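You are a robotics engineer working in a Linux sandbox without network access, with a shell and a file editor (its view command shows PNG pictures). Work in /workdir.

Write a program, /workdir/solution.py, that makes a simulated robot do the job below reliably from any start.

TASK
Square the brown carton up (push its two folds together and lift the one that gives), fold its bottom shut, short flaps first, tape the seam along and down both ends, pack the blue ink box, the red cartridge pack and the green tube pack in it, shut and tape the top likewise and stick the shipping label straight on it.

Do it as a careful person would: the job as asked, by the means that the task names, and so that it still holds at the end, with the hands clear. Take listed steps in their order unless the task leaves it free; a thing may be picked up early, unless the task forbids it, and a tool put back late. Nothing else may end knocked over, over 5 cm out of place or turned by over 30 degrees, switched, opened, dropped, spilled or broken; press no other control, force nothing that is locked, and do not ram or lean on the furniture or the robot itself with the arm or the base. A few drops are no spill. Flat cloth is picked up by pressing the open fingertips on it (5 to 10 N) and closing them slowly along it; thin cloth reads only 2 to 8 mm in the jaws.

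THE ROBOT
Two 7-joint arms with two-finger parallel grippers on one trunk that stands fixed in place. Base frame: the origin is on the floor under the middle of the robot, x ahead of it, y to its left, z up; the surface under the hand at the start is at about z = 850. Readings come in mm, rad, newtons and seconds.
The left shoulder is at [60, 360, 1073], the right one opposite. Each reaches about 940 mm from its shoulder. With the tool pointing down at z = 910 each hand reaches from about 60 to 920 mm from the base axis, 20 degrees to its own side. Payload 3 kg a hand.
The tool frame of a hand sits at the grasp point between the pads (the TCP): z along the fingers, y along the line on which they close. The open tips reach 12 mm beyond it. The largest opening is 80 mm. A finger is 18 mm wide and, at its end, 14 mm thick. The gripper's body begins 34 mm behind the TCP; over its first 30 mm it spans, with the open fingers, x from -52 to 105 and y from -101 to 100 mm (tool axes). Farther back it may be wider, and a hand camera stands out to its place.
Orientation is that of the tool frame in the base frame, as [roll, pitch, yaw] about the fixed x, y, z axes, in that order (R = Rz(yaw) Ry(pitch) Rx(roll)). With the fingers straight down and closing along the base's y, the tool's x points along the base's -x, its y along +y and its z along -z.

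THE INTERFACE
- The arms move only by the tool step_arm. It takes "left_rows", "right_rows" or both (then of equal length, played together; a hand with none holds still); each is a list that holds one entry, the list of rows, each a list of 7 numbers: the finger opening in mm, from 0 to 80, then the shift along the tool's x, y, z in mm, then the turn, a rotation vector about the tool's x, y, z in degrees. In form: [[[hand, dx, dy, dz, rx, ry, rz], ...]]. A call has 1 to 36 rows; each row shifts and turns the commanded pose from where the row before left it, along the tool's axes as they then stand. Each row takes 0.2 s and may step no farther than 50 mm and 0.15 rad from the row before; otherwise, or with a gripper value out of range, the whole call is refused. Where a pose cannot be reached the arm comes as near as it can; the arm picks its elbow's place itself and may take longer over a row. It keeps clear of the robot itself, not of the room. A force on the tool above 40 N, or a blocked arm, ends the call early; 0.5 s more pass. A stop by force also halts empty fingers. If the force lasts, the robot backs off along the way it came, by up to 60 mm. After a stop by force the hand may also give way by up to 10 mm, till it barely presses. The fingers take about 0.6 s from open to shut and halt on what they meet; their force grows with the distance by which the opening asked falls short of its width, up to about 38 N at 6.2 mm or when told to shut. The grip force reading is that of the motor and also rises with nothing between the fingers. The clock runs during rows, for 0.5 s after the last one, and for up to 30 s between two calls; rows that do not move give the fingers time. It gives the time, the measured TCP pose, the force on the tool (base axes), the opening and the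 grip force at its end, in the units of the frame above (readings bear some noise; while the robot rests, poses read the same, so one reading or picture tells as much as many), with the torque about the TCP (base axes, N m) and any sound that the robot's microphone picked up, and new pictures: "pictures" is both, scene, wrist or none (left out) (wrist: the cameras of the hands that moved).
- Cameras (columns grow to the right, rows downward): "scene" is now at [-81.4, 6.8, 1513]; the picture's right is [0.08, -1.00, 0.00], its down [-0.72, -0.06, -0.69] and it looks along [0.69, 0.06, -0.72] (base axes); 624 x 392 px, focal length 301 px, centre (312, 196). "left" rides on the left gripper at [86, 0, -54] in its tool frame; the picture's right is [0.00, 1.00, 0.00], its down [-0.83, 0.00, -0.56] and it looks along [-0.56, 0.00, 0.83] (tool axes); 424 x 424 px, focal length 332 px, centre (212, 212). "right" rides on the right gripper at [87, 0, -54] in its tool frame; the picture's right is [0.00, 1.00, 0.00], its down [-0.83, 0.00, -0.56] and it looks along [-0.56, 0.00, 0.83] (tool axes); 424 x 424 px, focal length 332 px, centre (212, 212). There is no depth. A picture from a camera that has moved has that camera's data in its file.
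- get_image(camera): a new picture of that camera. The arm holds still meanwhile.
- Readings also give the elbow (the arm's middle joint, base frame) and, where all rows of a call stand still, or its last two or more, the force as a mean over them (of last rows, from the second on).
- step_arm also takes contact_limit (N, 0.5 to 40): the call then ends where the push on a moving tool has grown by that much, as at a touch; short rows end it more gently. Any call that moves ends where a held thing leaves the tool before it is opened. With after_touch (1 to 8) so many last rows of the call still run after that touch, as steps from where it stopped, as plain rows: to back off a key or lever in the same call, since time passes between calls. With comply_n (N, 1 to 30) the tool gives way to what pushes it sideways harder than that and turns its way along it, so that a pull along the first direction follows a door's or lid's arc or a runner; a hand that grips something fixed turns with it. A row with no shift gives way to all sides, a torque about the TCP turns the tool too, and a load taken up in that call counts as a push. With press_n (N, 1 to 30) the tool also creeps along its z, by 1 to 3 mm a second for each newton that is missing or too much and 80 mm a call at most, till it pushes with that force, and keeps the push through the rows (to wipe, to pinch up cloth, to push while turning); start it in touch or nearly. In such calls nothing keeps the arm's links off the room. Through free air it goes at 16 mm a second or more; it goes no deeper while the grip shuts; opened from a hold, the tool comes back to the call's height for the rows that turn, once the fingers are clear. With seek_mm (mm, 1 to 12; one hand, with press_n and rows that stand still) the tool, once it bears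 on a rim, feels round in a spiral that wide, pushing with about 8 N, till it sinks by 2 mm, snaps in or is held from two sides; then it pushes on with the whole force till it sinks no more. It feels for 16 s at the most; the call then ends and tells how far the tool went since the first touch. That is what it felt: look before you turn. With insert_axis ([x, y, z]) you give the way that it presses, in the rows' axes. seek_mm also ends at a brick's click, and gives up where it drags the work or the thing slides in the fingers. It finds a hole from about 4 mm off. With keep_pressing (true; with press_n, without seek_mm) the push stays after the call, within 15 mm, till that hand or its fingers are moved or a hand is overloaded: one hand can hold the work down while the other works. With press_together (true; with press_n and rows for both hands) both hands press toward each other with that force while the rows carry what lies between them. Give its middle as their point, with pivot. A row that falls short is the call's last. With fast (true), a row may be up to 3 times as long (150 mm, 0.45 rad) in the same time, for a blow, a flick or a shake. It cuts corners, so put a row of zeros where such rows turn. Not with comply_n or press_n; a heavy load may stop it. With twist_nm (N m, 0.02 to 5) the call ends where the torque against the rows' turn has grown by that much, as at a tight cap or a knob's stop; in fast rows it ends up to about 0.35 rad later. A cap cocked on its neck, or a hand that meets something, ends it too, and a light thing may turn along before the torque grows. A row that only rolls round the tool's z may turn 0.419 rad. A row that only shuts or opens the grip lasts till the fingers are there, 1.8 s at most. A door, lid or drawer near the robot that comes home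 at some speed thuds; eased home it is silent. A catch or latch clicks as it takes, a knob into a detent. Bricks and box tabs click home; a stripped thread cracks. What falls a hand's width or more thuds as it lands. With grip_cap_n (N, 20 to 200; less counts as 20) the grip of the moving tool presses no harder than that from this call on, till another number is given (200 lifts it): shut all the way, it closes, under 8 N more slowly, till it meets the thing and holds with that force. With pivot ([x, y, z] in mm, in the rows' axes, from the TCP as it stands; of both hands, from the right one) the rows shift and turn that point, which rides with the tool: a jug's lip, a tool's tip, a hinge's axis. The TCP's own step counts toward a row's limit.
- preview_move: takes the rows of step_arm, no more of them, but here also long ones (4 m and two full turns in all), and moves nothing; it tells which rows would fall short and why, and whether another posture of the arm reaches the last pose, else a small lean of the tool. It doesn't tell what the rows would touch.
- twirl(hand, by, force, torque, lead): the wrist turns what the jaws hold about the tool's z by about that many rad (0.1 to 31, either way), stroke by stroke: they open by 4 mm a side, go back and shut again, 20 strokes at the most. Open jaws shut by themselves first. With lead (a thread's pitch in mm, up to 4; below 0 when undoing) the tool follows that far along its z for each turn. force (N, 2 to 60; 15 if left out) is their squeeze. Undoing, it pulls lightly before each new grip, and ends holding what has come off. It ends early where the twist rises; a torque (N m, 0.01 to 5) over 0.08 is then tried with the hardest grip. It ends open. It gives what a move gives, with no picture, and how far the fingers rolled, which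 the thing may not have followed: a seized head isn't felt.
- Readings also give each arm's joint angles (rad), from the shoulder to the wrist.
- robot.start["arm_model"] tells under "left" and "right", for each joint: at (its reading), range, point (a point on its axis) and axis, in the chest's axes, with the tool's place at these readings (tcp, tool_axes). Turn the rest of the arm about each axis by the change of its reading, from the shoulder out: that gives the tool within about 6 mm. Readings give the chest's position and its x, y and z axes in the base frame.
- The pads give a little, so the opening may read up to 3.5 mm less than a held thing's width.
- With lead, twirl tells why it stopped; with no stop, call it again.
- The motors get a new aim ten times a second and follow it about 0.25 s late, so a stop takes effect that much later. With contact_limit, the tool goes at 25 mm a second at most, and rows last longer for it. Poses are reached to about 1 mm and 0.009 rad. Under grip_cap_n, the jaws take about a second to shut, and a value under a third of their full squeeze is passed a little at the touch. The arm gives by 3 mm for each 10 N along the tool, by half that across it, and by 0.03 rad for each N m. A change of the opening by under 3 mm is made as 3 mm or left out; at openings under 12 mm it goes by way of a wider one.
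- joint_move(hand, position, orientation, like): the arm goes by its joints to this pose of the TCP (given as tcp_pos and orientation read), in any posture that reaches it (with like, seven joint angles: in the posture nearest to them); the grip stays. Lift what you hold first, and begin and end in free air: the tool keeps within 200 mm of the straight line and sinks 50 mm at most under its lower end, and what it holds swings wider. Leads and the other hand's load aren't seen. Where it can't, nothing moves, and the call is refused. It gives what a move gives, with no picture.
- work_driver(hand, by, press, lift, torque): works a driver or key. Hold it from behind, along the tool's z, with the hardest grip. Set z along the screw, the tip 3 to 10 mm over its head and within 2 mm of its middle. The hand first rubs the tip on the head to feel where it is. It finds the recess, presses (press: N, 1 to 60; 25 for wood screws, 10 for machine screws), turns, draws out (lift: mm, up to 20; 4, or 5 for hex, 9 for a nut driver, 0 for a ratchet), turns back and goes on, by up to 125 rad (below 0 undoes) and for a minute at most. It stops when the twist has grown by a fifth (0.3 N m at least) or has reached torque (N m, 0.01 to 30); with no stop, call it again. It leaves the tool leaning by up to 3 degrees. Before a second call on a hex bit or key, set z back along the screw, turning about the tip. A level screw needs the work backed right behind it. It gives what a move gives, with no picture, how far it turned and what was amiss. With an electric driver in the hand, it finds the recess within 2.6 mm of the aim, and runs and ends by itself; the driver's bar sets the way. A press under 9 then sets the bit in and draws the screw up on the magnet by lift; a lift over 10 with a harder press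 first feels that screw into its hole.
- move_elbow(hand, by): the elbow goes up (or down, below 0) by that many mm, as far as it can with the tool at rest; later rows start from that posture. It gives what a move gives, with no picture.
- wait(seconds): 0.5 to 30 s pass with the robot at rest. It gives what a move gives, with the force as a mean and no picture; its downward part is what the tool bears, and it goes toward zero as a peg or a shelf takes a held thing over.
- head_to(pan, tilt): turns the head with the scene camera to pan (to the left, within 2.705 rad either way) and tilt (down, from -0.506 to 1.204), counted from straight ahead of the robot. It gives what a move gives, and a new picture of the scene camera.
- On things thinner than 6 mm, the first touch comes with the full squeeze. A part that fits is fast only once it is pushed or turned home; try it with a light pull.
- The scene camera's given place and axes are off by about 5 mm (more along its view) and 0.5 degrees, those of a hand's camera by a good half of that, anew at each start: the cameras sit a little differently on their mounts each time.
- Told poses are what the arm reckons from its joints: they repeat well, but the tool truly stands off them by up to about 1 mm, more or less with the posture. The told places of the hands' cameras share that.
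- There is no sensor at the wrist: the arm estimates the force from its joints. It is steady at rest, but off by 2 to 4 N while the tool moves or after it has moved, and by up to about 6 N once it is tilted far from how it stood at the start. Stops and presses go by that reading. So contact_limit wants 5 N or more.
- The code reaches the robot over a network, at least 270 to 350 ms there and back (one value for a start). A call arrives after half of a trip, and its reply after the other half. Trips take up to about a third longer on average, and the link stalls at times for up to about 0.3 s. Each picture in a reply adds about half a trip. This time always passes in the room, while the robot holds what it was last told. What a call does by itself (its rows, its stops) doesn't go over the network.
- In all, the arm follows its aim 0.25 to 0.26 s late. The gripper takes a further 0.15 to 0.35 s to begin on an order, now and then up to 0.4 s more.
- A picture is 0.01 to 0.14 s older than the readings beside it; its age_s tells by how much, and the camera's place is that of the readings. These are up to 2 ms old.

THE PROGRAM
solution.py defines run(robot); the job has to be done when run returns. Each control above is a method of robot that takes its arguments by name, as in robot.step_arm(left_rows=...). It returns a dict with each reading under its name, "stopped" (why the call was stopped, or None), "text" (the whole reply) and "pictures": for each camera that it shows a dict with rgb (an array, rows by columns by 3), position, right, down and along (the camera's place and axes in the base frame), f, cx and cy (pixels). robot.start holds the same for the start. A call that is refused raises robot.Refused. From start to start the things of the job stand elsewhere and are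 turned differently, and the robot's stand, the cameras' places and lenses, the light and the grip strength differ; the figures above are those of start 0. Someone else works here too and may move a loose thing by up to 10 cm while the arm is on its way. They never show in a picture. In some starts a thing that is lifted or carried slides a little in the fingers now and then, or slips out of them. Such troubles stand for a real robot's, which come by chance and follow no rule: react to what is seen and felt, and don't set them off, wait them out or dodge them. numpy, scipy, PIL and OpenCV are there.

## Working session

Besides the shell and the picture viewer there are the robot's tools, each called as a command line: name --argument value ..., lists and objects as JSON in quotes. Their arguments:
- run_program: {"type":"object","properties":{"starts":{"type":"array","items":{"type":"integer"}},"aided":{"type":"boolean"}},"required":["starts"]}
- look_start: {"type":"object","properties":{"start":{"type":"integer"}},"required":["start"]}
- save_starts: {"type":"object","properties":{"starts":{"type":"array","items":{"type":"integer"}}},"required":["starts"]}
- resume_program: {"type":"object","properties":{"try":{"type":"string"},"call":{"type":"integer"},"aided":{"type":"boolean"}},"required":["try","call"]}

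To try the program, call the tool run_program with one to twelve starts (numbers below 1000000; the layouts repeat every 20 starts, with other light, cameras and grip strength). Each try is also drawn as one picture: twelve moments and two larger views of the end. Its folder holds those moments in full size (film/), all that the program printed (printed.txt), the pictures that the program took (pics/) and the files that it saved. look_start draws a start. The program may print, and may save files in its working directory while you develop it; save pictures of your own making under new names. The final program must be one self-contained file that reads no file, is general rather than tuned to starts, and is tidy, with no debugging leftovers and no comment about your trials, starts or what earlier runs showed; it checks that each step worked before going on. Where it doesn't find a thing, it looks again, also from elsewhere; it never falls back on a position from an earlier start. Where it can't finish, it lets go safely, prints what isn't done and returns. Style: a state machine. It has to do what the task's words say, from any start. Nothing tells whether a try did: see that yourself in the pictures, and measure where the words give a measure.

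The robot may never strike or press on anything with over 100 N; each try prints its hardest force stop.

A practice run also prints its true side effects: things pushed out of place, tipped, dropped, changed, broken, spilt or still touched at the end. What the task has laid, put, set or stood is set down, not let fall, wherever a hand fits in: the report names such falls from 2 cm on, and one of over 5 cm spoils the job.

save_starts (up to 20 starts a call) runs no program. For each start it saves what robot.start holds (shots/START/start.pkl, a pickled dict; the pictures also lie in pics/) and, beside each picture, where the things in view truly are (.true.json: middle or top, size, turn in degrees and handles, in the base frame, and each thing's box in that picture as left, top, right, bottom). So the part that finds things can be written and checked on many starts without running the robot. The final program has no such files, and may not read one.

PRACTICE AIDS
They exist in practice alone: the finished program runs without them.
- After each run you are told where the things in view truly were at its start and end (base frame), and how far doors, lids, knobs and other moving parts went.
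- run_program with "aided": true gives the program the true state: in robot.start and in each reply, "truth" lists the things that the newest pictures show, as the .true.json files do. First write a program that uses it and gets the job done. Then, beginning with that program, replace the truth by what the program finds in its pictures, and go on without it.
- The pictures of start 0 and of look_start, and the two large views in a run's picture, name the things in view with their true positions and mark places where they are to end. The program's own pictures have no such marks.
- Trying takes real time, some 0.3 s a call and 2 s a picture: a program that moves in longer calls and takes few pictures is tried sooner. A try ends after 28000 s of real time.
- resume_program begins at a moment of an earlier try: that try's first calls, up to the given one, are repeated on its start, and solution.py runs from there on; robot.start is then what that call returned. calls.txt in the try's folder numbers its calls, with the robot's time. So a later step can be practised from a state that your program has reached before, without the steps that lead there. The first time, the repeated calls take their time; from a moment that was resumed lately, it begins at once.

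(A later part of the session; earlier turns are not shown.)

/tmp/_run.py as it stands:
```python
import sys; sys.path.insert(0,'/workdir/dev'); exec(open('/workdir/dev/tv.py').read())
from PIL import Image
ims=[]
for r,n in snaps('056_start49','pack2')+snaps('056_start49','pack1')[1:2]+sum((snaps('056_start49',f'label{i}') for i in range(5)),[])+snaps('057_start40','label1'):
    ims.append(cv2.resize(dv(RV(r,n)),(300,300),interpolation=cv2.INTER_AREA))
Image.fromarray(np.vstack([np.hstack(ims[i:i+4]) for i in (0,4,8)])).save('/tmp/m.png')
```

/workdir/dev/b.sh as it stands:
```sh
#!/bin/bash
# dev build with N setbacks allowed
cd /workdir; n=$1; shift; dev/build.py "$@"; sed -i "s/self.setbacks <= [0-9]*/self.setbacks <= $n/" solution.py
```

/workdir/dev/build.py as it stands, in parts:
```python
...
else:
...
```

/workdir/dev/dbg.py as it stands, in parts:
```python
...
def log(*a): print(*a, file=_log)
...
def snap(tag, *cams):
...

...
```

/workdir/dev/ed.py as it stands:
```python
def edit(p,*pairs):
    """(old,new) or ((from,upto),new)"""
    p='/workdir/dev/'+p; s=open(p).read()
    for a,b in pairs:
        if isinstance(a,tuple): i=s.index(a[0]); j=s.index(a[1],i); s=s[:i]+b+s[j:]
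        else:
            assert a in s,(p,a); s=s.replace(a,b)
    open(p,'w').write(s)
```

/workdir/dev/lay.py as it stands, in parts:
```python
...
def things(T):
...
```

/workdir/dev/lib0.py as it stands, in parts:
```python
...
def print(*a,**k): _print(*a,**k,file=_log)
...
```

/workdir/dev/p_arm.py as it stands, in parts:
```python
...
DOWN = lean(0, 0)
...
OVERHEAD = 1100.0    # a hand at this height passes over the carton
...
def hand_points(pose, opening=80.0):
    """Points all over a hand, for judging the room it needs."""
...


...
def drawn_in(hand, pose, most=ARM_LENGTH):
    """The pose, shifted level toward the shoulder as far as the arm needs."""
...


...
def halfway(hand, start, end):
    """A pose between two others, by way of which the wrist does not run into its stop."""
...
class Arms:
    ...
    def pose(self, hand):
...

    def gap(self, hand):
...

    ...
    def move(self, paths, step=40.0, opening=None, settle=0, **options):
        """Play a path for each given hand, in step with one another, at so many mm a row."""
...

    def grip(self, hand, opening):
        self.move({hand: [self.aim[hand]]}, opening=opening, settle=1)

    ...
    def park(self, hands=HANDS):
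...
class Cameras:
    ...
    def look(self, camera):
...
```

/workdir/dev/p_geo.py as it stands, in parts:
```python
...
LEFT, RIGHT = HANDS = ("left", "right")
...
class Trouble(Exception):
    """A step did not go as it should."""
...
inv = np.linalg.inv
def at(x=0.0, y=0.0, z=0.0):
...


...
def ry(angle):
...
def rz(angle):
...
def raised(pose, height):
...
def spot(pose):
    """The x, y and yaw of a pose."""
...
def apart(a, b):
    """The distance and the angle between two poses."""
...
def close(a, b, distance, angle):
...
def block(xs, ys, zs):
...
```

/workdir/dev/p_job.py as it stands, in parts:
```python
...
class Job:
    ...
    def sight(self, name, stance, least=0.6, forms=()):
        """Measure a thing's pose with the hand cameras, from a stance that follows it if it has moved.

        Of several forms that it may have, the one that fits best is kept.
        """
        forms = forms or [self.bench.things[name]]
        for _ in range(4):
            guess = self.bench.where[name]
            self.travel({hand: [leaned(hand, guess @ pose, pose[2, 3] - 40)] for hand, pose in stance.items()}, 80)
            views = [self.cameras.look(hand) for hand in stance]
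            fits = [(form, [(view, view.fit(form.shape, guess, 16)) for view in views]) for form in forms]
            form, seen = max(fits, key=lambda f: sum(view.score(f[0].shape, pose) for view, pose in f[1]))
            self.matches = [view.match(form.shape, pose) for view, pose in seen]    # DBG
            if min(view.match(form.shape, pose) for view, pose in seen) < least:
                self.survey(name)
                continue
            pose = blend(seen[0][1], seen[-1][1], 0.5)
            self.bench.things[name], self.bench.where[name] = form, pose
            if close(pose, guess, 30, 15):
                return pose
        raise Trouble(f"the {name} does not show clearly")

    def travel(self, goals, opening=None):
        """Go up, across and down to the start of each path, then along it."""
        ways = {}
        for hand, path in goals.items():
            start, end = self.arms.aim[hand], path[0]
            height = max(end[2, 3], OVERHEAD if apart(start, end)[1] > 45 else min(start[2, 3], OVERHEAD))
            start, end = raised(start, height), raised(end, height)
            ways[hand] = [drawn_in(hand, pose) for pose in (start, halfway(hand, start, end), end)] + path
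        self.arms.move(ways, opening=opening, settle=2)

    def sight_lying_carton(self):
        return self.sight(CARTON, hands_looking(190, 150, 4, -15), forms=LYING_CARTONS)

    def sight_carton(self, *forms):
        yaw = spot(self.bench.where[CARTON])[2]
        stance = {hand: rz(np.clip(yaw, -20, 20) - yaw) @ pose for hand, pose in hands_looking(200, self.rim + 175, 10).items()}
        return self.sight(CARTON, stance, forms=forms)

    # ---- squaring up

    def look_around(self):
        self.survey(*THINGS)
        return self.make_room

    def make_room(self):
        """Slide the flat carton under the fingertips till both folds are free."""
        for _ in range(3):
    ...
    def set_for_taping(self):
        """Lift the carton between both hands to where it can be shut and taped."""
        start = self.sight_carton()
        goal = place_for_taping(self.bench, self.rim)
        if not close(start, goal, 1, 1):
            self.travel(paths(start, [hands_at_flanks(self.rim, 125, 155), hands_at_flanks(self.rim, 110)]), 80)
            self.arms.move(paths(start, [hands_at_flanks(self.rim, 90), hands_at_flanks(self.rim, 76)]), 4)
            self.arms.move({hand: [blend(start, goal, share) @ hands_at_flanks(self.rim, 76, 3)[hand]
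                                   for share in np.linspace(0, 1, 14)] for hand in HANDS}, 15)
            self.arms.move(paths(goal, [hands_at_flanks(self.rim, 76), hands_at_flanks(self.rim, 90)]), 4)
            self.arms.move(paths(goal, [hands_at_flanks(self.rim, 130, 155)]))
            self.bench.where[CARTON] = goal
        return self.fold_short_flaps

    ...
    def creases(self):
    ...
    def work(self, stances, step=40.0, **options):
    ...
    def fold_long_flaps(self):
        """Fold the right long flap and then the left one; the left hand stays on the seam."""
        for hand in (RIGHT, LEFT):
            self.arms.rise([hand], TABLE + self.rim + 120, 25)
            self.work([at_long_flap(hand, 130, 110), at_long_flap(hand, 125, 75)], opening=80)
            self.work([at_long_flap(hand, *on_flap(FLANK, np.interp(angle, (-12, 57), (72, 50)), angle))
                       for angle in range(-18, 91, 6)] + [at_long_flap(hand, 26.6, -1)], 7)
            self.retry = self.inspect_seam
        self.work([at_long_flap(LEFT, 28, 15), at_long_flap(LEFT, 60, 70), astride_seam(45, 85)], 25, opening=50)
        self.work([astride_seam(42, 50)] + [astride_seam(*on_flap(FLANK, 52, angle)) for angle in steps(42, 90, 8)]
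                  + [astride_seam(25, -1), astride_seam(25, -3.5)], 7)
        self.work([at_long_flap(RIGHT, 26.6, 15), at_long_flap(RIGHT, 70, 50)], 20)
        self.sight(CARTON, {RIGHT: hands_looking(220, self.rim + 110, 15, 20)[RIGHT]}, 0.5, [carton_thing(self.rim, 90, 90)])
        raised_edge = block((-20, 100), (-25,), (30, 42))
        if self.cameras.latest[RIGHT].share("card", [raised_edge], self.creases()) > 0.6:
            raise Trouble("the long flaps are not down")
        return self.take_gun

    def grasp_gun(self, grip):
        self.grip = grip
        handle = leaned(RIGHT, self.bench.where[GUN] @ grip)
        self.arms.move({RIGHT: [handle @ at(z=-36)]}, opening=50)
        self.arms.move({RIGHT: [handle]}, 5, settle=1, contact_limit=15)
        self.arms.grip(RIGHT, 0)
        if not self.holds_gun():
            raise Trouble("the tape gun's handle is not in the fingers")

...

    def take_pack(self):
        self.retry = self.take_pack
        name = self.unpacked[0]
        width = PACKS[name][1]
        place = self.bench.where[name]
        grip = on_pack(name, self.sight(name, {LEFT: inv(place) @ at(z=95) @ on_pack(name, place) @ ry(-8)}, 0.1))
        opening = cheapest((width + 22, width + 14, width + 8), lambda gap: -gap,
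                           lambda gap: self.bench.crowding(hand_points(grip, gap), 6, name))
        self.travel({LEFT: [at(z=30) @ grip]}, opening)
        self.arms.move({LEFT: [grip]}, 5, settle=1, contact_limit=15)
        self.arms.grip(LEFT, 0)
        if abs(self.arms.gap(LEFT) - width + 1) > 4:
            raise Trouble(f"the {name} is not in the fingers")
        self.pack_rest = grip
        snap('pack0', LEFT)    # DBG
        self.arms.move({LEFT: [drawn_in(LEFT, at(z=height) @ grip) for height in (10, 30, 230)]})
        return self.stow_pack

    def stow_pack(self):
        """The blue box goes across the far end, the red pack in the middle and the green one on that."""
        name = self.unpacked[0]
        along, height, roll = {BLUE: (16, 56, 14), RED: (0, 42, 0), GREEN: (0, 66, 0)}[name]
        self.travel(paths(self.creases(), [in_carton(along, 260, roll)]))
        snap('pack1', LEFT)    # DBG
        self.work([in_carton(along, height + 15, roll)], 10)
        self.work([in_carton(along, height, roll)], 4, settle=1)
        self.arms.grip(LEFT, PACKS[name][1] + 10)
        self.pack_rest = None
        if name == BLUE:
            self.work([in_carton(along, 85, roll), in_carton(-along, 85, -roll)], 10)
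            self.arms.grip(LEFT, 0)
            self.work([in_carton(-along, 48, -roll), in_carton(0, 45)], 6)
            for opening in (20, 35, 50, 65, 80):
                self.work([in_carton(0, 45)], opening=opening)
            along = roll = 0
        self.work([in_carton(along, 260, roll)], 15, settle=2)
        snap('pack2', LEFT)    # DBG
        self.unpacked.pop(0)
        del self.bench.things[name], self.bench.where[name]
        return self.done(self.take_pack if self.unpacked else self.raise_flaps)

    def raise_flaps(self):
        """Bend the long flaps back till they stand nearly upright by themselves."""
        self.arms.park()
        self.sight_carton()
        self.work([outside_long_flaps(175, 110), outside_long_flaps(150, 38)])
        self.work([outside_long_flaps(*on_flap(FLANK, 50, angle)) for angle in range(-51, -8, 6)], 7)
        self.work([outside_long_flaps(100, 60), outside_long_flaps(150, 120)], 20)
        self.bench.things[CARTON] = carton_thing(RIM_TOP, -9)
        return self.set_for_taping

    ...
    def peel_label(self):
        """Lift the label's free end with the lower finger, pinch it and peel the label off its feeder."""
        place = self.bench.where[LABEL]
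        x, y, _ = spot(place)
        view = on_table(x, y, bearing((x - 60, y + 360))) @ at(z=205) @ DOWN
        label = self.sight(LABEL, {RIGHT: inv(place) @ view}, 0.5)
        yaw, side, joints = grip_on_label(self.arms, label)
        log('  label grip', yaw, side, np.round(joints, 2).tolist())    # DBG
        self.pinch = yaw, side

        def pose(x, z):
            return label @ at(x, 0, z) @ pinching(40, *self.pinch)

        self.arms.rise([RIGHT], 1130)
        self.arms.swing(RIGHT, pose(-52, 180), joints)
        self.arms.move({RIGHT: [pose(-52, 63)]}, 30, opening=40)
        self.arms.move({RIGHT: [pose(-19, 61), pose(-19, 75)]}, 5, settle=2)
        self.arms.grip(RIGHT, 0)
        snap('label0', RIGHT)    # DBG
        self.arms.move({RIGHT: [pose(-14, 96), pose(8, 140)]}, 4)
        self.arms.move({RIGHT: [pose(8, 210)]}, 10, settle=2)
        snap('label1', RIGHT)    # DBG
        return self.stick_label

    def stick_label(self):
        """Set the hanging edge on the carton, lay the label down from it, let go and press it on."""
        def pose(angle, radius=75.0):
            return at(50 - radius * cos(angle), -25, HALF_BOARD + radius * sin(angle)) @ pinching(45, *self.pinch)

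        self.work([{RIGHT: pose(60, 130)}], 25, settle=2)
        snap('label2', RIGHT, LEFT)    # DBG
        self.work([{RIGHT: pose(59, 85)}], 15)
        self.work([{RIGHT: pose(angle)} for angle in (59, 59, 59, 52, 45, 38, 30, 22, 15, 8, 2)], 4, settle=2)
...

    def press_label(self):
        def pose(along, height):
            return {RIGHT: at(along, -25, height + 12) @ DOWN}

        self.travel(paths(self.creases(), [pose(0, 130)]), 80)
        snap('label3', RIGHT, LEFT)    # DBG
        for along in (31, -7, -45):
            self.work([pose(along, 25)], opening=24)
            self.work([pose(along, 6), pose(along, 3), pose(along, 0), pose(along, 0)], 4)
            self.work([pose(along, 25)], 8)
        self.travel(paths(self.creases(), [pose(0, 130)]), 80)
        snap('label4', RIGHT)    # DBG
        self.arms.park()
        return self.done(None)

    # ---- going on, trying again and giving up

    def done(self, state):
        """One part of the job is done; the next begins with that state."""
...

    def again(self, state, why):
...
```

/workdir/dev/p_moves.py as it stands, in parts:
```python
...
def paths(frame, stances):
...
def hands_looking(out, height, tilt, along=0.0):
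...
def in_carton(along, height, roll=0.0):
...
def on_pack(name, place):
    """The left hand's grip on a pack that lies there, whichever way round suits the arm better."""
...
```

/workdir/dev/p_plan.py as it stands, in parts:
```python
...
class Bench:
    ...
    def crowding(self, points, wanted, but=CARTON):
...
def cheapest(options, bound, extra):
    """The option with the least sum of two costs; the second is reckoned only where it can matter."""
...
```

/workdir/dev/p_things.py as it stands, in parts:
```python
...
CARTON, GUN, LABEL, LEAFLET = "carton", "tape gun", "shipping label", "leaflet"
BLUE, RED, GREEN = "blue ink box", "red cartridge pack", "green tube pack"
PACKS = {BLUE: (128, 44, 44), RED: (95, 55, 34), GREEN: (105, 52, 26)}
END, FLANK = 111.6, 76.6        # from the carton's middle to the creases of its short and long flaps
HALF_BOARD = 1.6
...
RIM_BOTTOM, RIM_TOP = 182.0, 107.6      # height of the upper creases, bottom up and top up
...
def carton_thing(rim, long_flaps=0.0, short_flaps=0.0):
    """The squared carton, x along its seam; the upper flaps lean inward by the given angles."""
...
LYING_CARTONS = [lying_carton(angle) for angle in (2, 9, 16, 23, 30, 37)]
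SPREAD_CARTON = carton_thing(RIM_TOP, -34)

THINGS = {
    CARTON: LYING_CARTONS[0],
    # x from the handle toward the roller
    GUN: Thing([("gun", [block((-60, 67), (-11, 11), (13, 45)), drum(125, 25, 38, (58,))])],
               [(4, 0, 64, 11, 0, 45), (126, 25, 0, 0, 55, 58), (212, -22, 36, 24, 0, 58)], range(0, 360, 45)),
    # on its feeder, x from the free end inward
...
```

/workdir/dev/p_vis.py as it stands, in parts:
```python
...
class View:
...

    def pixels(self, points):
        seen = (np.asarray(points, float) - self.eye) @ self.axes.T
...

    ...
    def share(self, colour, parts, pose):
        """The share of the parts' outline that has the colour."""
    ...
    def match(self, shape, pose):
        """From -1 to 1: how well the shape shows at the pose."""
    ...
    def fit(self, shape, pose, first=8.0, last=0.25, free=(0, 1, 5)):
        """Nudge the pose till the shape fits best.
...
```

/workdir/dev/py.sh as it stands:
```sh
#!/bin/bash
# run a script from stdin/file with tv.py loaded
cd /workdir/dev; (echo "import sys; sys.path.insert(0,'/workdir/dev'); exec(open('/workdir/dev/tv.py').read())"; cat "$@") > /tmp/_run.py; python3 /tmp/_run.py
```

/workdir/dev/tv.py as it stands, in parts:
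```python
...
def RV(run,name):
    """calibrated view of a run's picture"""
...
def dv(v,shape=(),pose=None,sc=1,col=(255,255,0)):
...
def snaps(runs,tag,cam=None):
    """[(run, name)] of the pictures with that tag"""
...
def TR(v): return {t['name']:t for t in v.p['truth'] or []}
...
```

View /tmp/m.png

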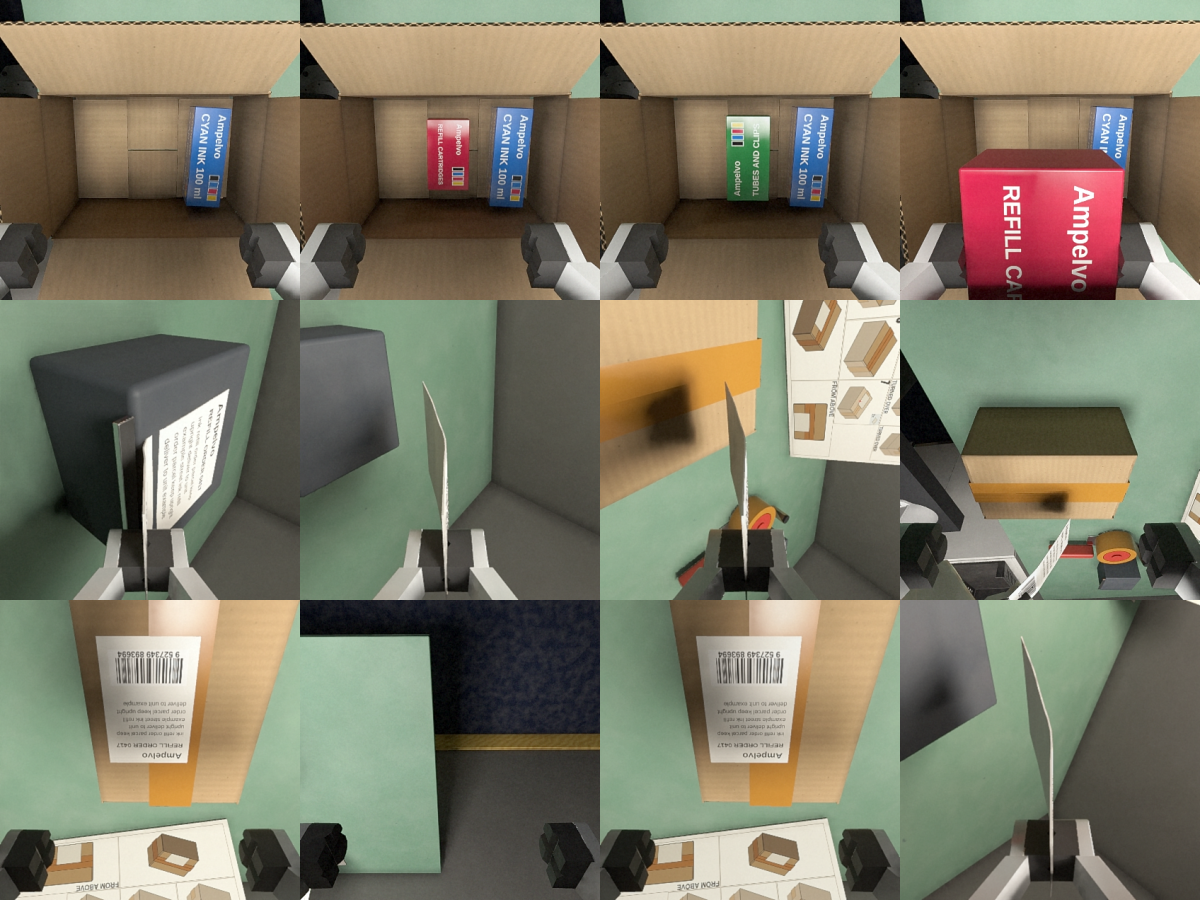

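```bash
cd /workdir && cat > /tmp/a.py <<'E'
RUNS='050* 053* 055* 056* 057*'
for r,n in snaps(RUNS,'pack2'):
    v=RV(r,n); 
    if 'where' in v.p: print([round(100*v.share(c,[block((-110,110),(-75,75),(40,))],v.p['where'][CARTON])) for c in('blue','red','green')],end='')
print()
def line(v):
    l=np.median(v.light[335:385,172:252],axis=0); return round(float(l.max())),round(float(np.median(l))),int(l.argmax())
for r,n in snaps(RUNS,'label1')+snaps(RUNS,'label2','r'): print(line(RV(r,n)),end='')
print()
S=[("white", [block((-57, 57), (-38, 38), (RIM_TOP+2,))])]
for r,n in snaps(RUNS,'label4'):
    v=RV(r,n); c=v.p['where'][CARTON]; p=v.fit(S,c@at(-7,-25),16); T=TR(v)
    print(r,spot(inv(c)@p),round(v.match(S,p),2),T['shipping label']['yaw']+90,T.get('brown carton',{}).get('yaw'),spot(c)[2].round(1))
E
dev/py.sh /tmp/a.py; grep -h -B2 'snap label1' runs/05[3-7]*/log.txt | grep ' m ' | sed 's/.* g//' | tr '\n' ' '
```

```text
[14, 0, 0][14, 12, 0][14, 0, 10][13, 0, 0][13, 11, 0][11, 2, 9][14, 0, 0][14, 11, 0][14, 1, 10][13, 0, 0][13, 0, 0][13, 12, 0][13, 0, 11][13, 0, 0][14, 11, 0][14, 0, 10][15, 0, 0][15, 12, 0][15, 0, 11][13, 0, 0][14, 12, 0][14, 0, 12][13, 0, 0][14, 12, 0][14, 0, 11][13, 0, 0][13, 11, 0][13, 0, 11][14, 0, 0][14, 0, 0][14, 12, 0][14, 0, 9]
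(160, 22, 46)(231, 65, 75)(205, 64, 43)(254, 78, 1)(196, 50, 75)(207, 58, 78)(81, 8, 65)(168, 46, 42)(85, 17, 46)(129, 38, 72)(154, 31, 43)(172, 37, 0)(99, 7, 79)(210, 27, 32)(70, 18, 24)(88, 26, 0)
050_start45 [ -6.7 -24.8  -0.1] 1.0 -9.0 -10.0 -9.3
053_start46 [  1.3 -24.    0.6] 0.99 -6.0 -7.0 -6.5
055_start41 [ -7.2 -24.2  -0.1] 0.99 -8.0 -8.0 -7.5
056_start44 [ -1.7 -26.   -0. ] 0.55 -8.0 -8.0 -8.3
056_start49 [ -3.5 -24.3   0.3] 0.64 -7.0 -7.0 -7.5
056_start50 [ -1.7 -22.6   0.6] 0.75 0.0 0.0 0.4
057_start40 [ -4.9 -23.6   0.1] 0.69 -7.0 -7.0 -7.4
0.2 0.4 0.3 0.2 0.4 0.3 0.5 
```

```bash
cd /workdir && cat > /tmp/e.py <<'E'
import sys; sys.path.insert(0,'/workdir/dev')
from ed import edit
edit('p_vis.py',('''    def pixels(self, points):''','''    def paper_in_pads(self):
        """Whether a bright edge shows between the shut pads of the camera's own hand."""
        line = np.median(self.light[335:385, 185:240], axis=0) + 5
        return (line[10:-10] / np.maximum(line[:-20], line[20:])).max() > 1.6

    def pixels(self, points):'''))
edit('p_arm.py',('''    def grip(self, hand, opening):''','''    def travel(self, goals, opening=None):
        """Go up, across and down to the start of each path, then along it; allow for what a hand is off by."""
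        ways = {}
        for hand, path in goals.items():
            start, end = self.aim[hand], path[0]
            height = max(end[2, 3], OVERHEAD if apart(start, end)[1] > 45 else min(start[2, 3], OVERHEAD))
            start, end = raised(start, height), raised(end, height)
            ways[hand] = [drawn_in(hand, pose) for pose in (start, halfway(hand, start, end), end)] + path
        self.move(ways, opening=opening, settle=2)
        for hand in goals:
            self.aim[hand] = at(*0.7 * (self.pose(hand) - self.aim[hand])[:3, 3].clip(-3, 3)) @ self.aim[hand]

    def feel(self, hand, pose, slack):
        """Go gently toward a pose; a touch within so many mm of it counts as being there."""
        try:
            self.move({hand: [pose]}, 5, settle=1, contact_limit=10)
        except Trouble:
            if not close(self.aim[hand], pose, slack, 5):
                raise

    def grip(self, hand, opening):'''))
edit('p_job.py',
(('    def travel(self, goals','    def sight_lying_carton'),''),
('self.travel(','self.arms.travel('),
('block((-20, 100), (-25,), (30, 42))','block((-20, 100), (25,), (22, 40))'),
('self.creases()) > 0.6:','self.creases()) > 0.5:'),
(('    def sight_carton(self, *forms):','    # ---- squaring up'),'''    def sight_carton(self, *forms, hands=HANDS):
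        yaw = spot(self.bench.where[CARTON])[2]
        stance = hands_looking(200, self.rim + 175, 10)
        return self.sight(CARTON, {hand: rz(np.clip(yaw, -20, 20) - yaw) @ stance[hand] for hand in hands}, forms=forms)

'''),
('''        self.arms.move({RIGHT: [handle]}, 5, settle=1, contact_limit=15)
''','''        self.arms.feel(RIGHT, handle, 3)
'''),
(('    def take_pack(self):','    def raise_flaps'),'''    def take_pack(self):
        self.retry = self.look_inside
        name = self.unpacked[0]
        _, width, height = PACKS[name]
        place = self.bench.where[name]
        grip = on_pack(name, self.sight(name, {LEFT: inv(place) @ at(z=95) @ on_pack(name, place) @ ry(-8)}, 0.1))
        opening = cheapest((width + 22, width + 14, width + 8), lambda gap: -gap,
                           lambda gap: self.bench.crowding(hand_points(grip, gap), 6, name))
        self.arms.travel({LEFT: [at(z=45) @ grip]}, opening)
        self.arms.feel(LEFT, grip, 7)
        self.arms.grip(LEFT, 0)
        if not height - 4 < self.arms.gap(LEFT) < width + 3:
            raise Trouble(f"the {name} is not in the fingers")
        self.pack_rest = self.arms.aim[LEFT]
        self.arms.move({LEFT: [drawn_in(LEFT, at(z=lift) @ self.pack_rest) for lift in (10, 30, 230)]})
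        return self.stow_pack

    def stow_pack(self):
        """The blue box goes across the far end, the red pack in the middle and the green one on that."""
        name = self.unpacked[0]
        along, height, roll = {BLUE: (16, 56, 14), RED: (0, 42, 0), GREEN: (0, 66, 0)}[name]
        self.sight_carton(hands=[RIGHT])
        self.arms.park([RIGHT])
        self.arms.travel(paths(self.creases(), [in_carton(along, 260, roll)]))
        self.arms.feel(LEFT, self.creases() @ in_carton(along, height, roll)[LEFT], 95 - height)
        self.arms.grip(LEFT, self.arms.gap(LEFT) + 11)
        self.pack_rest = None
        if name == BLUE:
            self.work([in_carton(along, 85, roll), in_carton(-along, 85, -roll)], 10)
            self.arms.grip(LEFT, 0)
            self.work([in_carton(-along, 48, -roll), in_carton(0, 45)], 6)
            for opening in (20, 35, 50, 65, 80):
                self.work([in_carton(0, 45)], opening=opening)
        self.work([in_carton(0, 260)], 15)
        return self.look_inside

    def look_inside(self):
        name = self.unpacked[0]
        self.arms.travel(paths(self.creases(), [in_carton(0, 260)]), 80)
        inside_of_carton = block((-END, END), (-FLANK, FLANK), (40,))
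        if self.cameras.look(LEFT).share(THINGS[name].shape[0][0], [inside_of_carton], self.bench.where[CARTON]) < 0.04:
            return self.take_pack
        self.unpacked.pop(0)
        del self.bench.things[name], self.bench.where[name]
        return self.done(self.take_pack if self.unpacked else self.raise_flaps)

'''),
('''        snap('label0', RIGHT)    # DBG
''',''),
('''        snap('label1', RIGHT)    # DBG
''','''        snap('label1', RIGHT)    # DBG
        self.retry = self.press_label
        if not self.cameras.look(RIGHT).paper_in_pads():
            raise Trouble("the label is not in the fingers")
'''),
('''        place = self.bench.where[LABEL]
''','''        self.sight_carton()
        self.arms.park([LEFT])
        place = self.bench.where[LABEL]
'''),
('''        snap('label2', RIGHT, LEFT)    # DBG
''',''),
('let go and press it on."""','and let go."""'),
(('    def press_label(self):','    # ---- going on'),'''    def press_label(self):
        """See that the label lies on the carton, and press it on all along."""
        self.arms.travel(paths(self.creases(), [{RIGHT: at(0, -25, 142) @ DOWN}]), 80)
        view = self.cameras.look(RIGHT)
        label = view.fit(STUCK_LABEL, self.creases() @ at(-4, -24), 16)
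        log('   NOTE label', spot(inv(self.creases()) @ label), view.match(STUCK_LABEL, label))    # DBG
        if view.match(STUCK_LABEL, label) < 0.25:
            return self.again(self.peel_label, "the label is not on the carton")
        for along in (38, 0, -38):
            above, near, on = (label @ at(along, 0, height) @ DOWN for height in (37, 18, 12))
            self.arms.move({RIGHT: [above]}, opening=24)
            self.arms.move({RIGHT: [near, on, on, above]}, 4)
        self.arms.park()
        return self.done(None)

'''),
)
edit('p_things.py',('''SPREAD_CARTON = carton_thing(RIM_TOP, -34)
''','''SPREAD_CARTON = carton_thing(RIM_TOP, -34)
STUCK_LABEL = [("white", [block((-57, 57), (-38, 38), (HALF_BOARD,))])]
'''))
E
python3 /tmp/e.py; dev/b.sh 4; cat > /tmp/a.py <<'E'
RUNS='050* 053* 055* 056* 057*'
for r,n in snaps(RUNS,'label1')+snaps(RUNS,'label2','r'):
    line = np.median(RV(r,n).light[335:385, 185:240], axis=0) + 5; print(round(float((line[10:-10] / np.maximum(line[:-20], line[20:])).max()),1),end=' ')
E
dev/py.sh /tmp/a.py
```

```text
1476 lines
6.0 1.2 2.9 2.6 1.1 3.3 6.7 3.1 4.0 1.4 4.3 3.2 1.7 6.4 3.2 2.2 
```

```bash
cd /workdir && cat > /tmp/a.py <<'E'
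from PIL import Image
RUNS='050* 053* 055* 056* 057*'
ims=[dv(RV(r,n))[230:424,142:282] for r,n in snaps(RUNS,'label1')+snaps(RUNS,'label2','r')]
Image.fromarray(np.vstack([np.hstack(ims[i:i+8]) for i in (0,8)])).save('/tmp/m.png')
E
dev/py.sh /tmp/a.py
```

```text
(no output)
```

View /tmp/m.png

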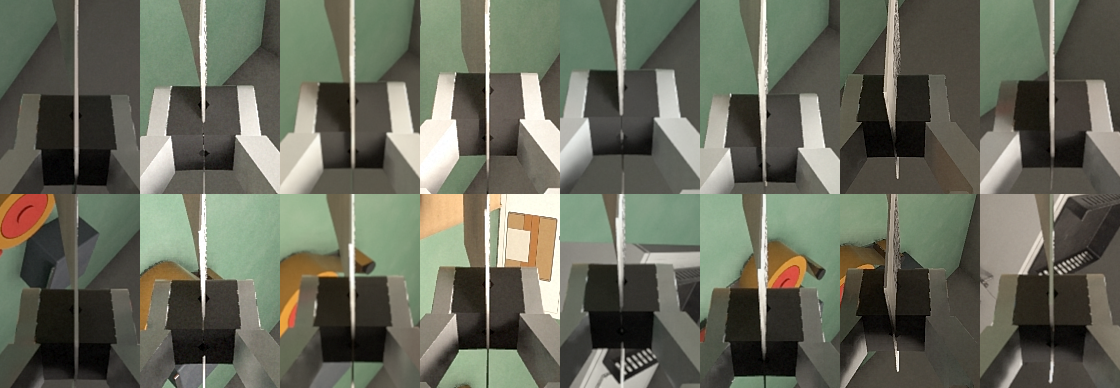

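```bash
cd /workdir && cat > /tmp/a.py <<'E'
RUNS='050* 053* 055* 056* 057*'
def f(v,c=0):
    s=v.light[285:345,185+c:240+c]+5; return round(float(np.median(s[:,9:-9]/np.maximum(s[:,:-18],s[:,18:]),axis=0).max()),2)
V_=[RV(r,n) for r,n in snaps(RUNS,'label1')+snaps(RUNS,'label2','r')]
print([f(v) for v in V_]); print([f(v,-100) for v in V_])
E
dev/py.sh /tmp/a.py
```

```text
[2.7, 2.27, 2.93, 2.81, 2.89, 2.32, 3.11, 3.73, 1.39, 2.7, 5.23, 4.53, 2.41, 2.16, 3.83, 2.99]
[1.0, 1.0, 1.0, 0.98, 1.0, 0.99, 1.0, 0.99, 1.0, 1.0, 0.99, 1.0, 0.98, 1.0, 0.96, 0.99]
```

```bash
cd /workdir && cat > /tmp/e.py <<'E'
import sys; sys.path.insert(0,'/workdir/dev')
from ed import edit
edit('p_vis.py',(('        line = np.median(self.light[335','    def pixels'),'''        strip = self.light[285:345, 185:240] + 5
        return np.median(strip[:, 9:-9] / np.maximum(strip[:, :-18], strip[:, 18:]), axis=0).max() > 1.2

'''))
edit('p_job.py',('''        snap('label1', RIGHT)    # DBG
''',''))
E
python3 /tmp/e.py; dev/b.sh 4
```

```text
1475 lines
```

run_program --starts '[53,56,47,52,54,55]' --aided true

```text
start 53: the program ran to its end; ended at 1019 s after 434 calls; force stops 0; side effects: none; picture: runs/058_start53/film.png
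truly, at the start (base frame, mm): brown carton middle [650.0, 25.0, 852.0], turned -90.0 degrees; blue ink box middle [526.0, 370.0, 872.0], turned 14.0 degrees; brown carton inside top [603.0, 25.0, 928.0], turned -90.0 degrees; red cartridge pack middle [803.0, 310.0, 867.0], turned 101.0 degrees; green tube pack middle [790.0, 178.0, 863.0], turned 12.0 degrees; shipping label middle [675.0, -490.0, 925.0], turned -90.0 degrees; brown carton right bottom flap middle [563.0, -160.0, 854.0], turned to -0.0 degrees (shut 90.0, open 0.0); red tape gun middle [669.0, -351.0, 879.0], turned 10.0 degrees; brown carton right wall middle [650.0, -160.0, 854.0], turned to 2.0 degrees (shut 90.0, open 0.0); brown carton back bottom flap middle [559.0, -125.0, 861.0], turned to 0.0 degrees (shut 90.0, open 0.0); brown carton back wall middle [650.0, -125.0, 861.0], turned to 178.0 degrees (shut 90.0, open 0.0); brown carton back top flap middle [741.0, -125.0, 861.0], turned to 0.0 degrees (shut 90.0, open 0.0); label feeder middle [701.0, -490.0, 887.0], turned -90.0 degrees; brown carton left wall middle [650.0, 60.0, 858.0], turned to 2.0 degrees (shut 90.0, open 0.0); brown carton left bottom flap middle [563.0, 60.0, 858.0], turned to 0.0 degrees (shut 90.0, open 0.0); brown carton front bottom flap middle [559.0, 25.0, 852.0], turned to 0.0 degrees (shut 90.0, open 0.0)
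truly, at the end (base frame, mm): brown carton middle [575.0, 85.0, 905.0], turned -7.0 degrees; shipping label middle [556.0, -16.0, 960.0], turned -97.0 degrees; label feeder middle [701.0, -490.0, 887.0], turned -90.0 degrees; red tape gun middle [668.0, -348.0, 879.0], turned 14.0 degrees
truly, parts that move: brown carton right bottom flap turns from 90 (shut) to 0 (open) degrees: -0 at the start, -0 to 100.1 on the way, 89.7 at the end; brown carton right wall turns from 90 (shut) to 0 (open) degrees: 2 at the start, 2 to 126.8 on the way, 88.4 at the end; brown carton back bottom flap turns from 90 (shut) to 0 (open) degrees: 0 at the start, 0 to 90.3 on the way, 90 at the end; brown carton back wall turns from 90 (shut) to 0 (open) degrees: 178 at the start, 53.2 to 178 on the way, 91.6 at the end; brown carton back top flap turns from 90 (shut) to 0 (open) degrees: 0 at the start, -71.7 to 90.3 on the way, 89.7 at the end; brown carton left wall turns from 90 (shut) to 0 (open) degrees: 2 at the start, 2 to 126.8 on the way, 88.4 at the end; brown carton left bottom flap turns from 90 (shut) to 0 (open) degrees: 0 at the start, 0 to 90 on the way, 89.7 at the end; brown carton front bottom flap turns from 90 (shut) to 0 (open) degrees: 0 at the start, 0 to 90.2 on the way, 90 at the end
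Could not yet shut and tape its top: the tape does not take hold.
Could not yet shut and tape its top: the seam is not taped.
The job is done.

start 56: the program ran to its end; ended at 857 s after 342 calls; force stops 0; side effects: none; picture: runs/058_start56/film.png
truly, at the start (base frame, mm): blue ink box middle [495.0, 309.0, 872.0], turned -2.0 degrees; brown carton inside top [306.0, 47.0, 928.0], turned -75.0 degrees; red cartridge pack middle [590.0, 172.0, 867.0], turned 165.0 degrees; green tube pack middle [642.0, 327.0, 863.0], turned 53.0 degrees; shipping label middle [420.0, -525.0, 925.0], turned -112.0 degrees; carton leaflet middle [779.0, -44.0, 983.0], turned -95.0 degrees; red tape gun middle [465.0, -322.0, 879.0], turned 4.0 degrees; brown carton back top flap middle [479.0, -60.0, 861.0], turned to 0.0 degrees (shut 90.0, open 0.0); brown carton left top flap middle [426.0, 117.0, 858.0], turned to 0.0 degrees (shut 90.0, open 0.0); brown carton front top flap middle [440.0, 84.0, 852.0], turned to 0.0 degrees (shut 90.0, open 0.0); brown carton back wall middle [391.0, -84.0, 861.0], turned to 178.0 degrees (shut 90.0, open 0.0); brown carton left wall middle [342.0, 94.0, 858.0], turned to 2.0 degrees (shut 90.0, open 0.0)
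truly, at the end (base frame, mm): brown carton middle [492.0, 157.0, 905.0], turned -3.0 degrees; shipping label middle [479.0, 56.0, 960.0], turned -92.0 degrees; label feeder middle [444.0, -534.0, 887.0], turned -112.0 degrees; red tape gun middle [466.0, -324.0, 879.0], turned 4.0 degrees; brown carton front top flap middle [490.0, 119.0, 958.0], turned to 90.0 degrees (shut 90.0, open 0.0); brown carton left top flap middle [416.0, 85.0, 954.0], turned to 89.7 degrees (shut 90.0, open 0.0)
truly, parts that move: brown carton back top flap turns from 90 (shut) to 0 (open) degrees: 0 at the start, -71.4 to 90.3 on the way, 89.7 at the end; brown carton left top flap turns from 90 (shut) to 0 (open) degrees: 0 at the start, -2.6 to 101.8 on the way, 89.7 at the end; brown carton front top flap turns from 90 (shut) to 0 (open) degrees: 0 at the start, -69.9 to 90.1 on the way, 90 at the end; brown carton back wall turns from 90 (shut) to 0 (open) degrees: 178 at the start, 53 to 178 on the way, 91.5 at the end; brown carton left wall turns from 90 (shut) to 0 (open) degrees: 2 at the start, 2 to 127 on the way, 88.5 at the end; brown carton left bottom flap turns from 90 (shut) to 0 (open) degrees: 0 at the start, 0 to 90 on the way, 89.7 at the end; brown carton front bottom flap turns from 90 (shut) to 0 (open) degrees: 0 at the start, 0 to 90.3 on the way, 90 at the end; brown carton back bottom flap turns from 90 (shut) to 0 (open) degrees: 0 at the start, 0 to 90.3 on the way, 90 at the end
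Could not yet pack the green tube pack: the green tube pack is not in the fingers.
The job is done.

start 47: the program ran to its end; ended at 896 s after 360 calls; force stops 0; side effects: none; picture: runs/058_start47/film.png
truly, at the start (base frame, mm): brown carton middle [559.0, 8.0, 852.0], turned -92.0 degrees; blue ink box middle [440.0, 215.0, 872.0], turned -16.0 degrees; brown carton inside top [512.0, 9.0, 928.0], turned -92.0 degrees; red cartridge pack middle [581.0, 192.0, 867.0], turned -138.0 degrees; green tube pack middle [712.0, 311.0, 863.0], turned 168.0 degrees; shipping label middle [495.0, -496.0, 925.0], turned -101.0 degrees; brown carton back wall middle [555.0, -142.0, 861.0], turned to 178.0 degrees (shut 90.0, open 0.0); brown carton back bottom flap middle [464.0, -140.0, 861.0], turned to 0.0 degrees (shut 90.0, open 0.0); brown carton back top flap middle [646.0, -144.0, 861.0], turned to 0.0 degrees (shut 90.0, open 0.0); brown carton front bottom flap middle [468.0, 10.0, 852.0], turned to 0.0 degrees (shut 90.0, open 0.0); brown carton left wall middle [560.0, 43.0, 858.0], turned to 2.0 degrees (shut 90.0, open 0.0); brown carton left bottom flap middle [473.0, 45.0, 858.0], turned to 0.0 degrees (shut 90.0, open 0.0); brown carton front top flap middle [650.0, 5.0, 852.0], turned to 0.0 degrees (shut 90.0, open 0.0); red tape gun middle [575.0, -351.0, 879.0], turned 0.0 degrees; brown carton left top flap middle [647.0, 41.0, 858.0], turned to 0.0 degrees (shut 90.0, open 0.0); carton leaflet middle [853.0, -33.0, 983.0], turned -89.0 degrees
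truly, at the end (base frame, mm): brown carton middle [550.0, 118.0, 905.0], turned -8.0 degrees; shipping label middle [532.0, 17.0, 961.0], turned -98.0 degrees; label feeder middle [520.0, -501.0, 887.0], turned -101.0 degrees; red tape gun middle [576.0, -351.0, 879.0], turned 1.0 degrees; brown carton front top flap middle [545.0, 80.0, 958.0], turned to 90.2 degrees (shut 90.0, open 0.0)
truly, parts that move: brown carton back wall turns from 90 (shut) to 0 (open) degrees: 178 at the start, 53.2 to 178 on the way, 90.4 at the end; brown carton back bottom flap turns from 90 (shut) to 0 (open) degrees: 0 at the start, 0 to 90.3 on the way, 90 at the end; brown carton back top flap turns from 90 (shut) to 0 (open) degrees: 0 at the start, -70.1 to 90.3 on the way, 89.8 at the end; brown carton front bottom flap turns from 90 (shut) to 0 (open) degrees: 0 at the start, 0 to 90.3 on the way, 90 at the end; brown carton left wall turns from 90 (shut) to 0 (open) degrees: 2 at the start, 2 to 126.8 on the way, 89.6 at the end; brown carton left bottom flap turns from 90 (shut) to 0 (open) degrees: 0 at the start, 0 to 90 on the way, 89.7 at the end; brown carton front top flap turns from 90 (shut) to 0 (open) degrees: 0 at the start, -70.4 to 90.3 on the way, 90.2 at the end; brown carton left top flap turns from 90 (shut) to 0 (open) degrees: 0 at the start, -2.3 to 101 on the way, 89.8 at the end
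The job is done.

start 52: the program ran to its end; ended at 894 s after 361 calls; force stops 0; side effects: none; picture: runs/058_start52/film.png
truly, at the start (base frame, mm): brown carton middle [500.0, -25.0, 852.0], turned -90.0 degrees; blue ink box middle [440.0, 300.0, 872.0], turned -11.0 degrees; brown carton inside top [453.0, -25.0, 928.0], turned -90.0 degrees; red cartridge pack middle [509.0, 170.0, 867.0], turned 177.0 degrees; green tube pack middle [624.0, 317.0, 863.0], turned -31.0 degrees; shipping label middle [525.0, -540.0, 925.0], turned -90.0 degrees; brown carton back top flap middle [591.0, -175.0, 861.0], turned to 0.0 degrees (shut 90.0, open 0.0); red tape gun middle [519.0, -401.0, 879.0], turned 10.0 degrees; brown carton back wall middle [500.0, -175.0, 861.0], turned to 178.0 degrees (shut 90.0, open 0.0); brown carton left wall middle [500.0, 10.0, 858.0], turned to 2.0 degrees (shut 90.0, open 0.0); brown carton left top flap middle [587.0, 10.0, 858.0], turned to 0.0 degrees (shut 90.0, open 0.0); brown carton left bottom flap middle [413.0, 10.0, 858.0], turned to 0.0 degrees (shut 90.0, open 0.0); brown carton back bottom flap middle [409.0, -175.0, 861.0], turned to 0.0 degrees (shut 90.0, open 0.0); brown carton front top flap middle [591.0, -25.0, 852.0], turned to 0.0 degrees (shut 90.0, open 0.0); carton leaflet middle [869.0, -70.0, 983.0], turned -90.0 degrees; label feeder middle [551.0, -540.0, 887.0], turned -90.0 degrees
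truly, at the end (base frame, mm): brown carton middle [542.0, 111.0, 905.0], turned -4.0 degrees; shipping label middle [356.0, 116.0, 850.0], turned -98.0 degrees; red tape gun middle [519.0, -398.0, 879.0], turned 12.0 degrees; label feeder middle [551.0, -540.0, 887.0], turned -90.0 degrees; brown carton front top flap middle [539.0, 73.0, 958.0], turned to 90.1 degrees (shut 90.0, open 0.0)
truly, parts that move: brown carton back top flap turns from 90 (shut) to 0 (open) degrees: 0 at the start, -72.3 to 90.3 on the way, 89.7 at the end; brown carton back wall turns from 90 (shut) to 0 (open) degrees: 178 at the start, 53.1 to 178 on the way, 90.9 at the end; brown carton left wall turns from 90 (shut) to 0 (open) degrees: 2 at the start, 2 to 126.9 on the way, 89.1 at the end; brown carton left top flap turns from 90 (shut) to 0 (open) degrees: 0 at the start, -3.1 to 101 on the way, 89.8 at the end; brown carton left bottom flap turns from 90 (shut) to 0 (open) degrees: 0 at the start, 0 to 90 on the way, 89.7 at the end; brown carton back bottom flap turns from 90 (shut) to 0 (open) degrees: 0 at the start, 0 to 90.3 on the way, 90 at the end; brown carton front top flap turns from 90 (shut) to 0 (open) degrees: 0 at the start, -71.7 to 90.3 on the way, 90.1 at the end; brown carton front bottom flap turns from 90 (shut) to 0 (open) degrees: 0 at the start, 0 to 90.3 on the way, 90 at the end
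The job is done.

start 54: the program ran to its end; ended at 807 s after 333 calls; force stops 0; side effects: ord label is still touched; picture: runs/058_start54/film.png
truly, at the start (base frame, mm): brown carton middle [462.0, -25.0, 852.0], turned -96.0 degrees; blue ink box middle [445.0, 307.0, 872.0], turned 39.0 degrees; brown carton inside top [415.0, -21.0, 928.0], turned -96.0 degrees; red cartridge pack middle [620.0, 259.0, 867.0], turned 12.0 degrees; green tube pack middle [447.0, 171.0, 863.0], turned 22.0 degrees; shipping label middle [433.0, -588.0, 925.0], turned -94.0 degrees; brown carton back top flap middle [537.0, -184.0, 861.0], turned to 0.0 degrees (shut 90.0, open 0.0); red tape gun middle [514.0, -392.0, 879.0], turned 21.0 degrees; brown carton left wall middle [465.0, 10.0, 858.0], turned to 2.0 degrees (shut 90.0, open 0.0); brown carton left top flap middle [552.0, 1.0, 858.0], turned to 0.0 degrees (shut 90.0, open 0.0); brown carton left bottom flap middle [378.0, 18.0, 858.0], turned to 0.0 degrees (shut 90.0, open 0.0); carton leaflet middle [840.0, -8.0, 983.0], turned -94.0 degrees; brown carton back wall middle [447.0, -175.0, 861.0], turned to 178.0 degrees (shut 90.0, open 0.0); brown carton front top flap middle [552.0, -35.0, 852.0], turned to 0.0 degrees (shut 90.0, open 0.0); brown carton front bottom flap middle [371.0, -16.0, 852.0], turned to 0.0 degrees (shut 90.0, open 0.0); brown carton back bottom flap middle [356.0, -165.0, 861.0], turned to 0.0 degrees (shut 90.0, open 0.0)
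truly, at the end (base frame, mm): brown carton middle [531.0, 126.0, 905.0], turned -8.0 degrees; shipping label middle [503.0, -98.0, 1082.0], turned -96.0 degrees; brown carton back top flap middle [515.0, 12.0, 958.0], turned to 90.0 degrees (shut 90.0, open 0.0); brown carton left top flap middle [447.0, 60.0, 954.0], turned to 89.9 degrees (shut 90.0, open 0.0); brown carton back wall middle [510.0, -26.0, 905.0], turned to 89.9 degrees (shut 90.0, open 0.0); brown carton right top flap middle [594.0, 41.0, 954.0], turned to 89.9 degrees (shut 90.0, open 0.0); brown carton front top flap middle [526.0, 89.0, 958.0], turned to 90.2 degrees (shut 90.0, open 0.0); brown carton left wall middle [410.0, 65.0, 905.0], turned to 90.1 degrees (shut 90.0, open 0.0); brown carton right wall middle [631.0, 36.0, 905.0], turned to 90.1 degrees (shut 90.0, open 0.0); red tape gun middle [511.0, -378.0, 879.0], turned 23.0 degrees; carton leaflet middle [840.0, -8.0, 983.0], turned -94.0 degrees
truly, parts that move: brown carton back top flap turns from 90 (shut) to 0 (open) degrees: 0 at the start, -70.2 to 90.3 on the way, 90 at the end; brown carton left wall turns from 90 (shut) to 0 (open) degrees: 2 at the start, 2 to 126.7 on the way, 90.1 at the end; brown carton left top flap turns from 90 (shut) to 0 (open) degrees: 0 at the start, -2.2 to 101.5 on the way, 89.9 at the end; brown carton left bottom flap turns from 90 (shut) to 0 (open) degrees: 0 at the start, 0 to 90 on the way, 89.7 at the end; brown carton back wall turns from 90 (shut) to 0 (open) degrees: 178 at the start, 53.3 to 178 on the way, 89.9 at the end; brown carton front top flap turns from 90 (shut) to 0 (open) degrees: 0 at the start, -69.6 to 90.3 on the way, 90.2 at the end; brown carton front bottom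 flap turns from 90 (shut) to 0 (open) degrees: 0 at the start, 0 to 90.3 on the way, 90 at the end; brown carton back bottom flap turns from 90 (shut) to 0 (open) degrees: 0 at the start, 0 to 90.3 on the way, 90 at the end
Could not yet stick the label on: a pose is out of reach.
Could not yet stick the label on: joint_move was refused: it found no way there; nothing moved.
Could not yet stick the label on: joint_move was refused: it found no way there; nothing moved.
Could not yet stick the label on: joint_move was refused: it found no way there; nothing moved.
Could not yet stick the label on: joint_move was refused: it found no way there; nothing moved.
Could not take the hands clear: joint_move was refused: it found no way there; nothing moved.
Not done: stick the label on.

start 55: the program ran to its end; ended at 848 s after 337 calls; force stops 0; side effects: none; picture: runs/058_start55/film.png
truly, at the start (base frame, mm): blue ink box middle [419.0, 240.0, 872.0], turned -113.0 degrees; brown carton inside top [374.0, -101.0, 928.0], turned -50.0 degrees; red cartridge pack middle [651.0, 135.0, 867.0], turned 63.0 degrees; green tube pack middle [621.0, 267.0, 863.0], turned 6.0 degrees; shipping label middle [494.0, -608.0, 925.0], turned -109.0 degrees; red tape gun middle [536.0, -375.0, 879.0], turned 21.0 degrees; brown carton right bottom flap middle [461.0, -268.0, 854.0], turned to -0.0 degrees (shut 90.0, open 0.0); brown carton right wall middle [529.0, -212.0, 854.0], turned to 2.0 degrees (shut 90.0, open 0.0); brown carton back bottom flap middle [436.0, -244.0, 861.0], turned to 0.0 degrees (shut 90.0, open 0.0); brown carton back wall middle [506.0, -185.0, 861.0], turned to 178.0 degrees (shut 90.0, open 0.0); label feeder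 middle [518.0, -617.0, 887.0], turned -109.0 degrees; brown carton right top flap middle [596.0, -156.0, 854.0], turned to -0.0 degrees (shut 90.0, open 0.0); brown carton back top flap middle [576.0, -127.0, 861.0], turned to 0.0 degrees (shut 90.0, open 0.0); carton leaflet middle [816.0, -165.0, 983.0], turned -91.0 degrees; brown carton left top flap middle [454.0, 13.0, 858.0], turned to 0.0 degrees (shut 90.0, open 0.0); brown carton front top flap middle [480.0, -12.0, 852.0], turned to 0.0 degrees (shut 90.0, open 0.0)
truly, at the end (base frame, mm): brown carton middle [533.0, 167.0, 905.0], turned 1.0 degrees; shipping label middle [526.0, 62.0, 960.0], turned -90.0 degrees; red tape gun middle [537.0, -373.0, 879.0], turned 22.0 degrees; label feeder middle [518.0, -617.0, 887.0], turned -109.0 degrees; brown carton front top flap middle [534.0, 128.0, 958.0], turned to 90.0 degrees (shut 90.0, open 0.0); brown carton left top flap middle [459.0, 89.0, 954.0], turned to 89.7 degrees (shut 90.0, open 0.0)
truly, parts that move: brown carton right bottom flap turns from 90 (shut) to 0 (open) degrees: -0 at the start, -0 to 100.4 on the way, 89.7 at the end; brown carton right wall turns from 90 (shut) to 0 (open) degrees: 2 at the start, 2 to 126.5 on the way, 90.7 at the end; brown carton back bottom flap turns from 90 (shut) to 0 (open) degrees: 0 at the start, 0 to 90.2 on the way, 90 at the end; brown carton back wall turns from 90 (shut) to 0 (open) degrees: 178 at the start, 53.5 to 178 on the way, 89.3 at the end; brown carton right top flap turns from 90 (shut) to 0 (open) degrees: -0 at the start, -0 to 90 on the way, 89.7 at the end; brown carton back top flap turns from 90 (shut) to 0 (open) degrees: 0 at the start, -71.7 to 90.3 on the way, 89.8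 at the end; brown carton left top flap turns from 90 (shut) to 0 (open) degrees: 0 at the start, -2 to 102.4 on the way, 89.7 at the end; brown carton front top flap turns from 90 (shut) to 0 (open) degrees: 0 at the start, -71 to 90.3 on the way, 90 at the end
The job is done.
```

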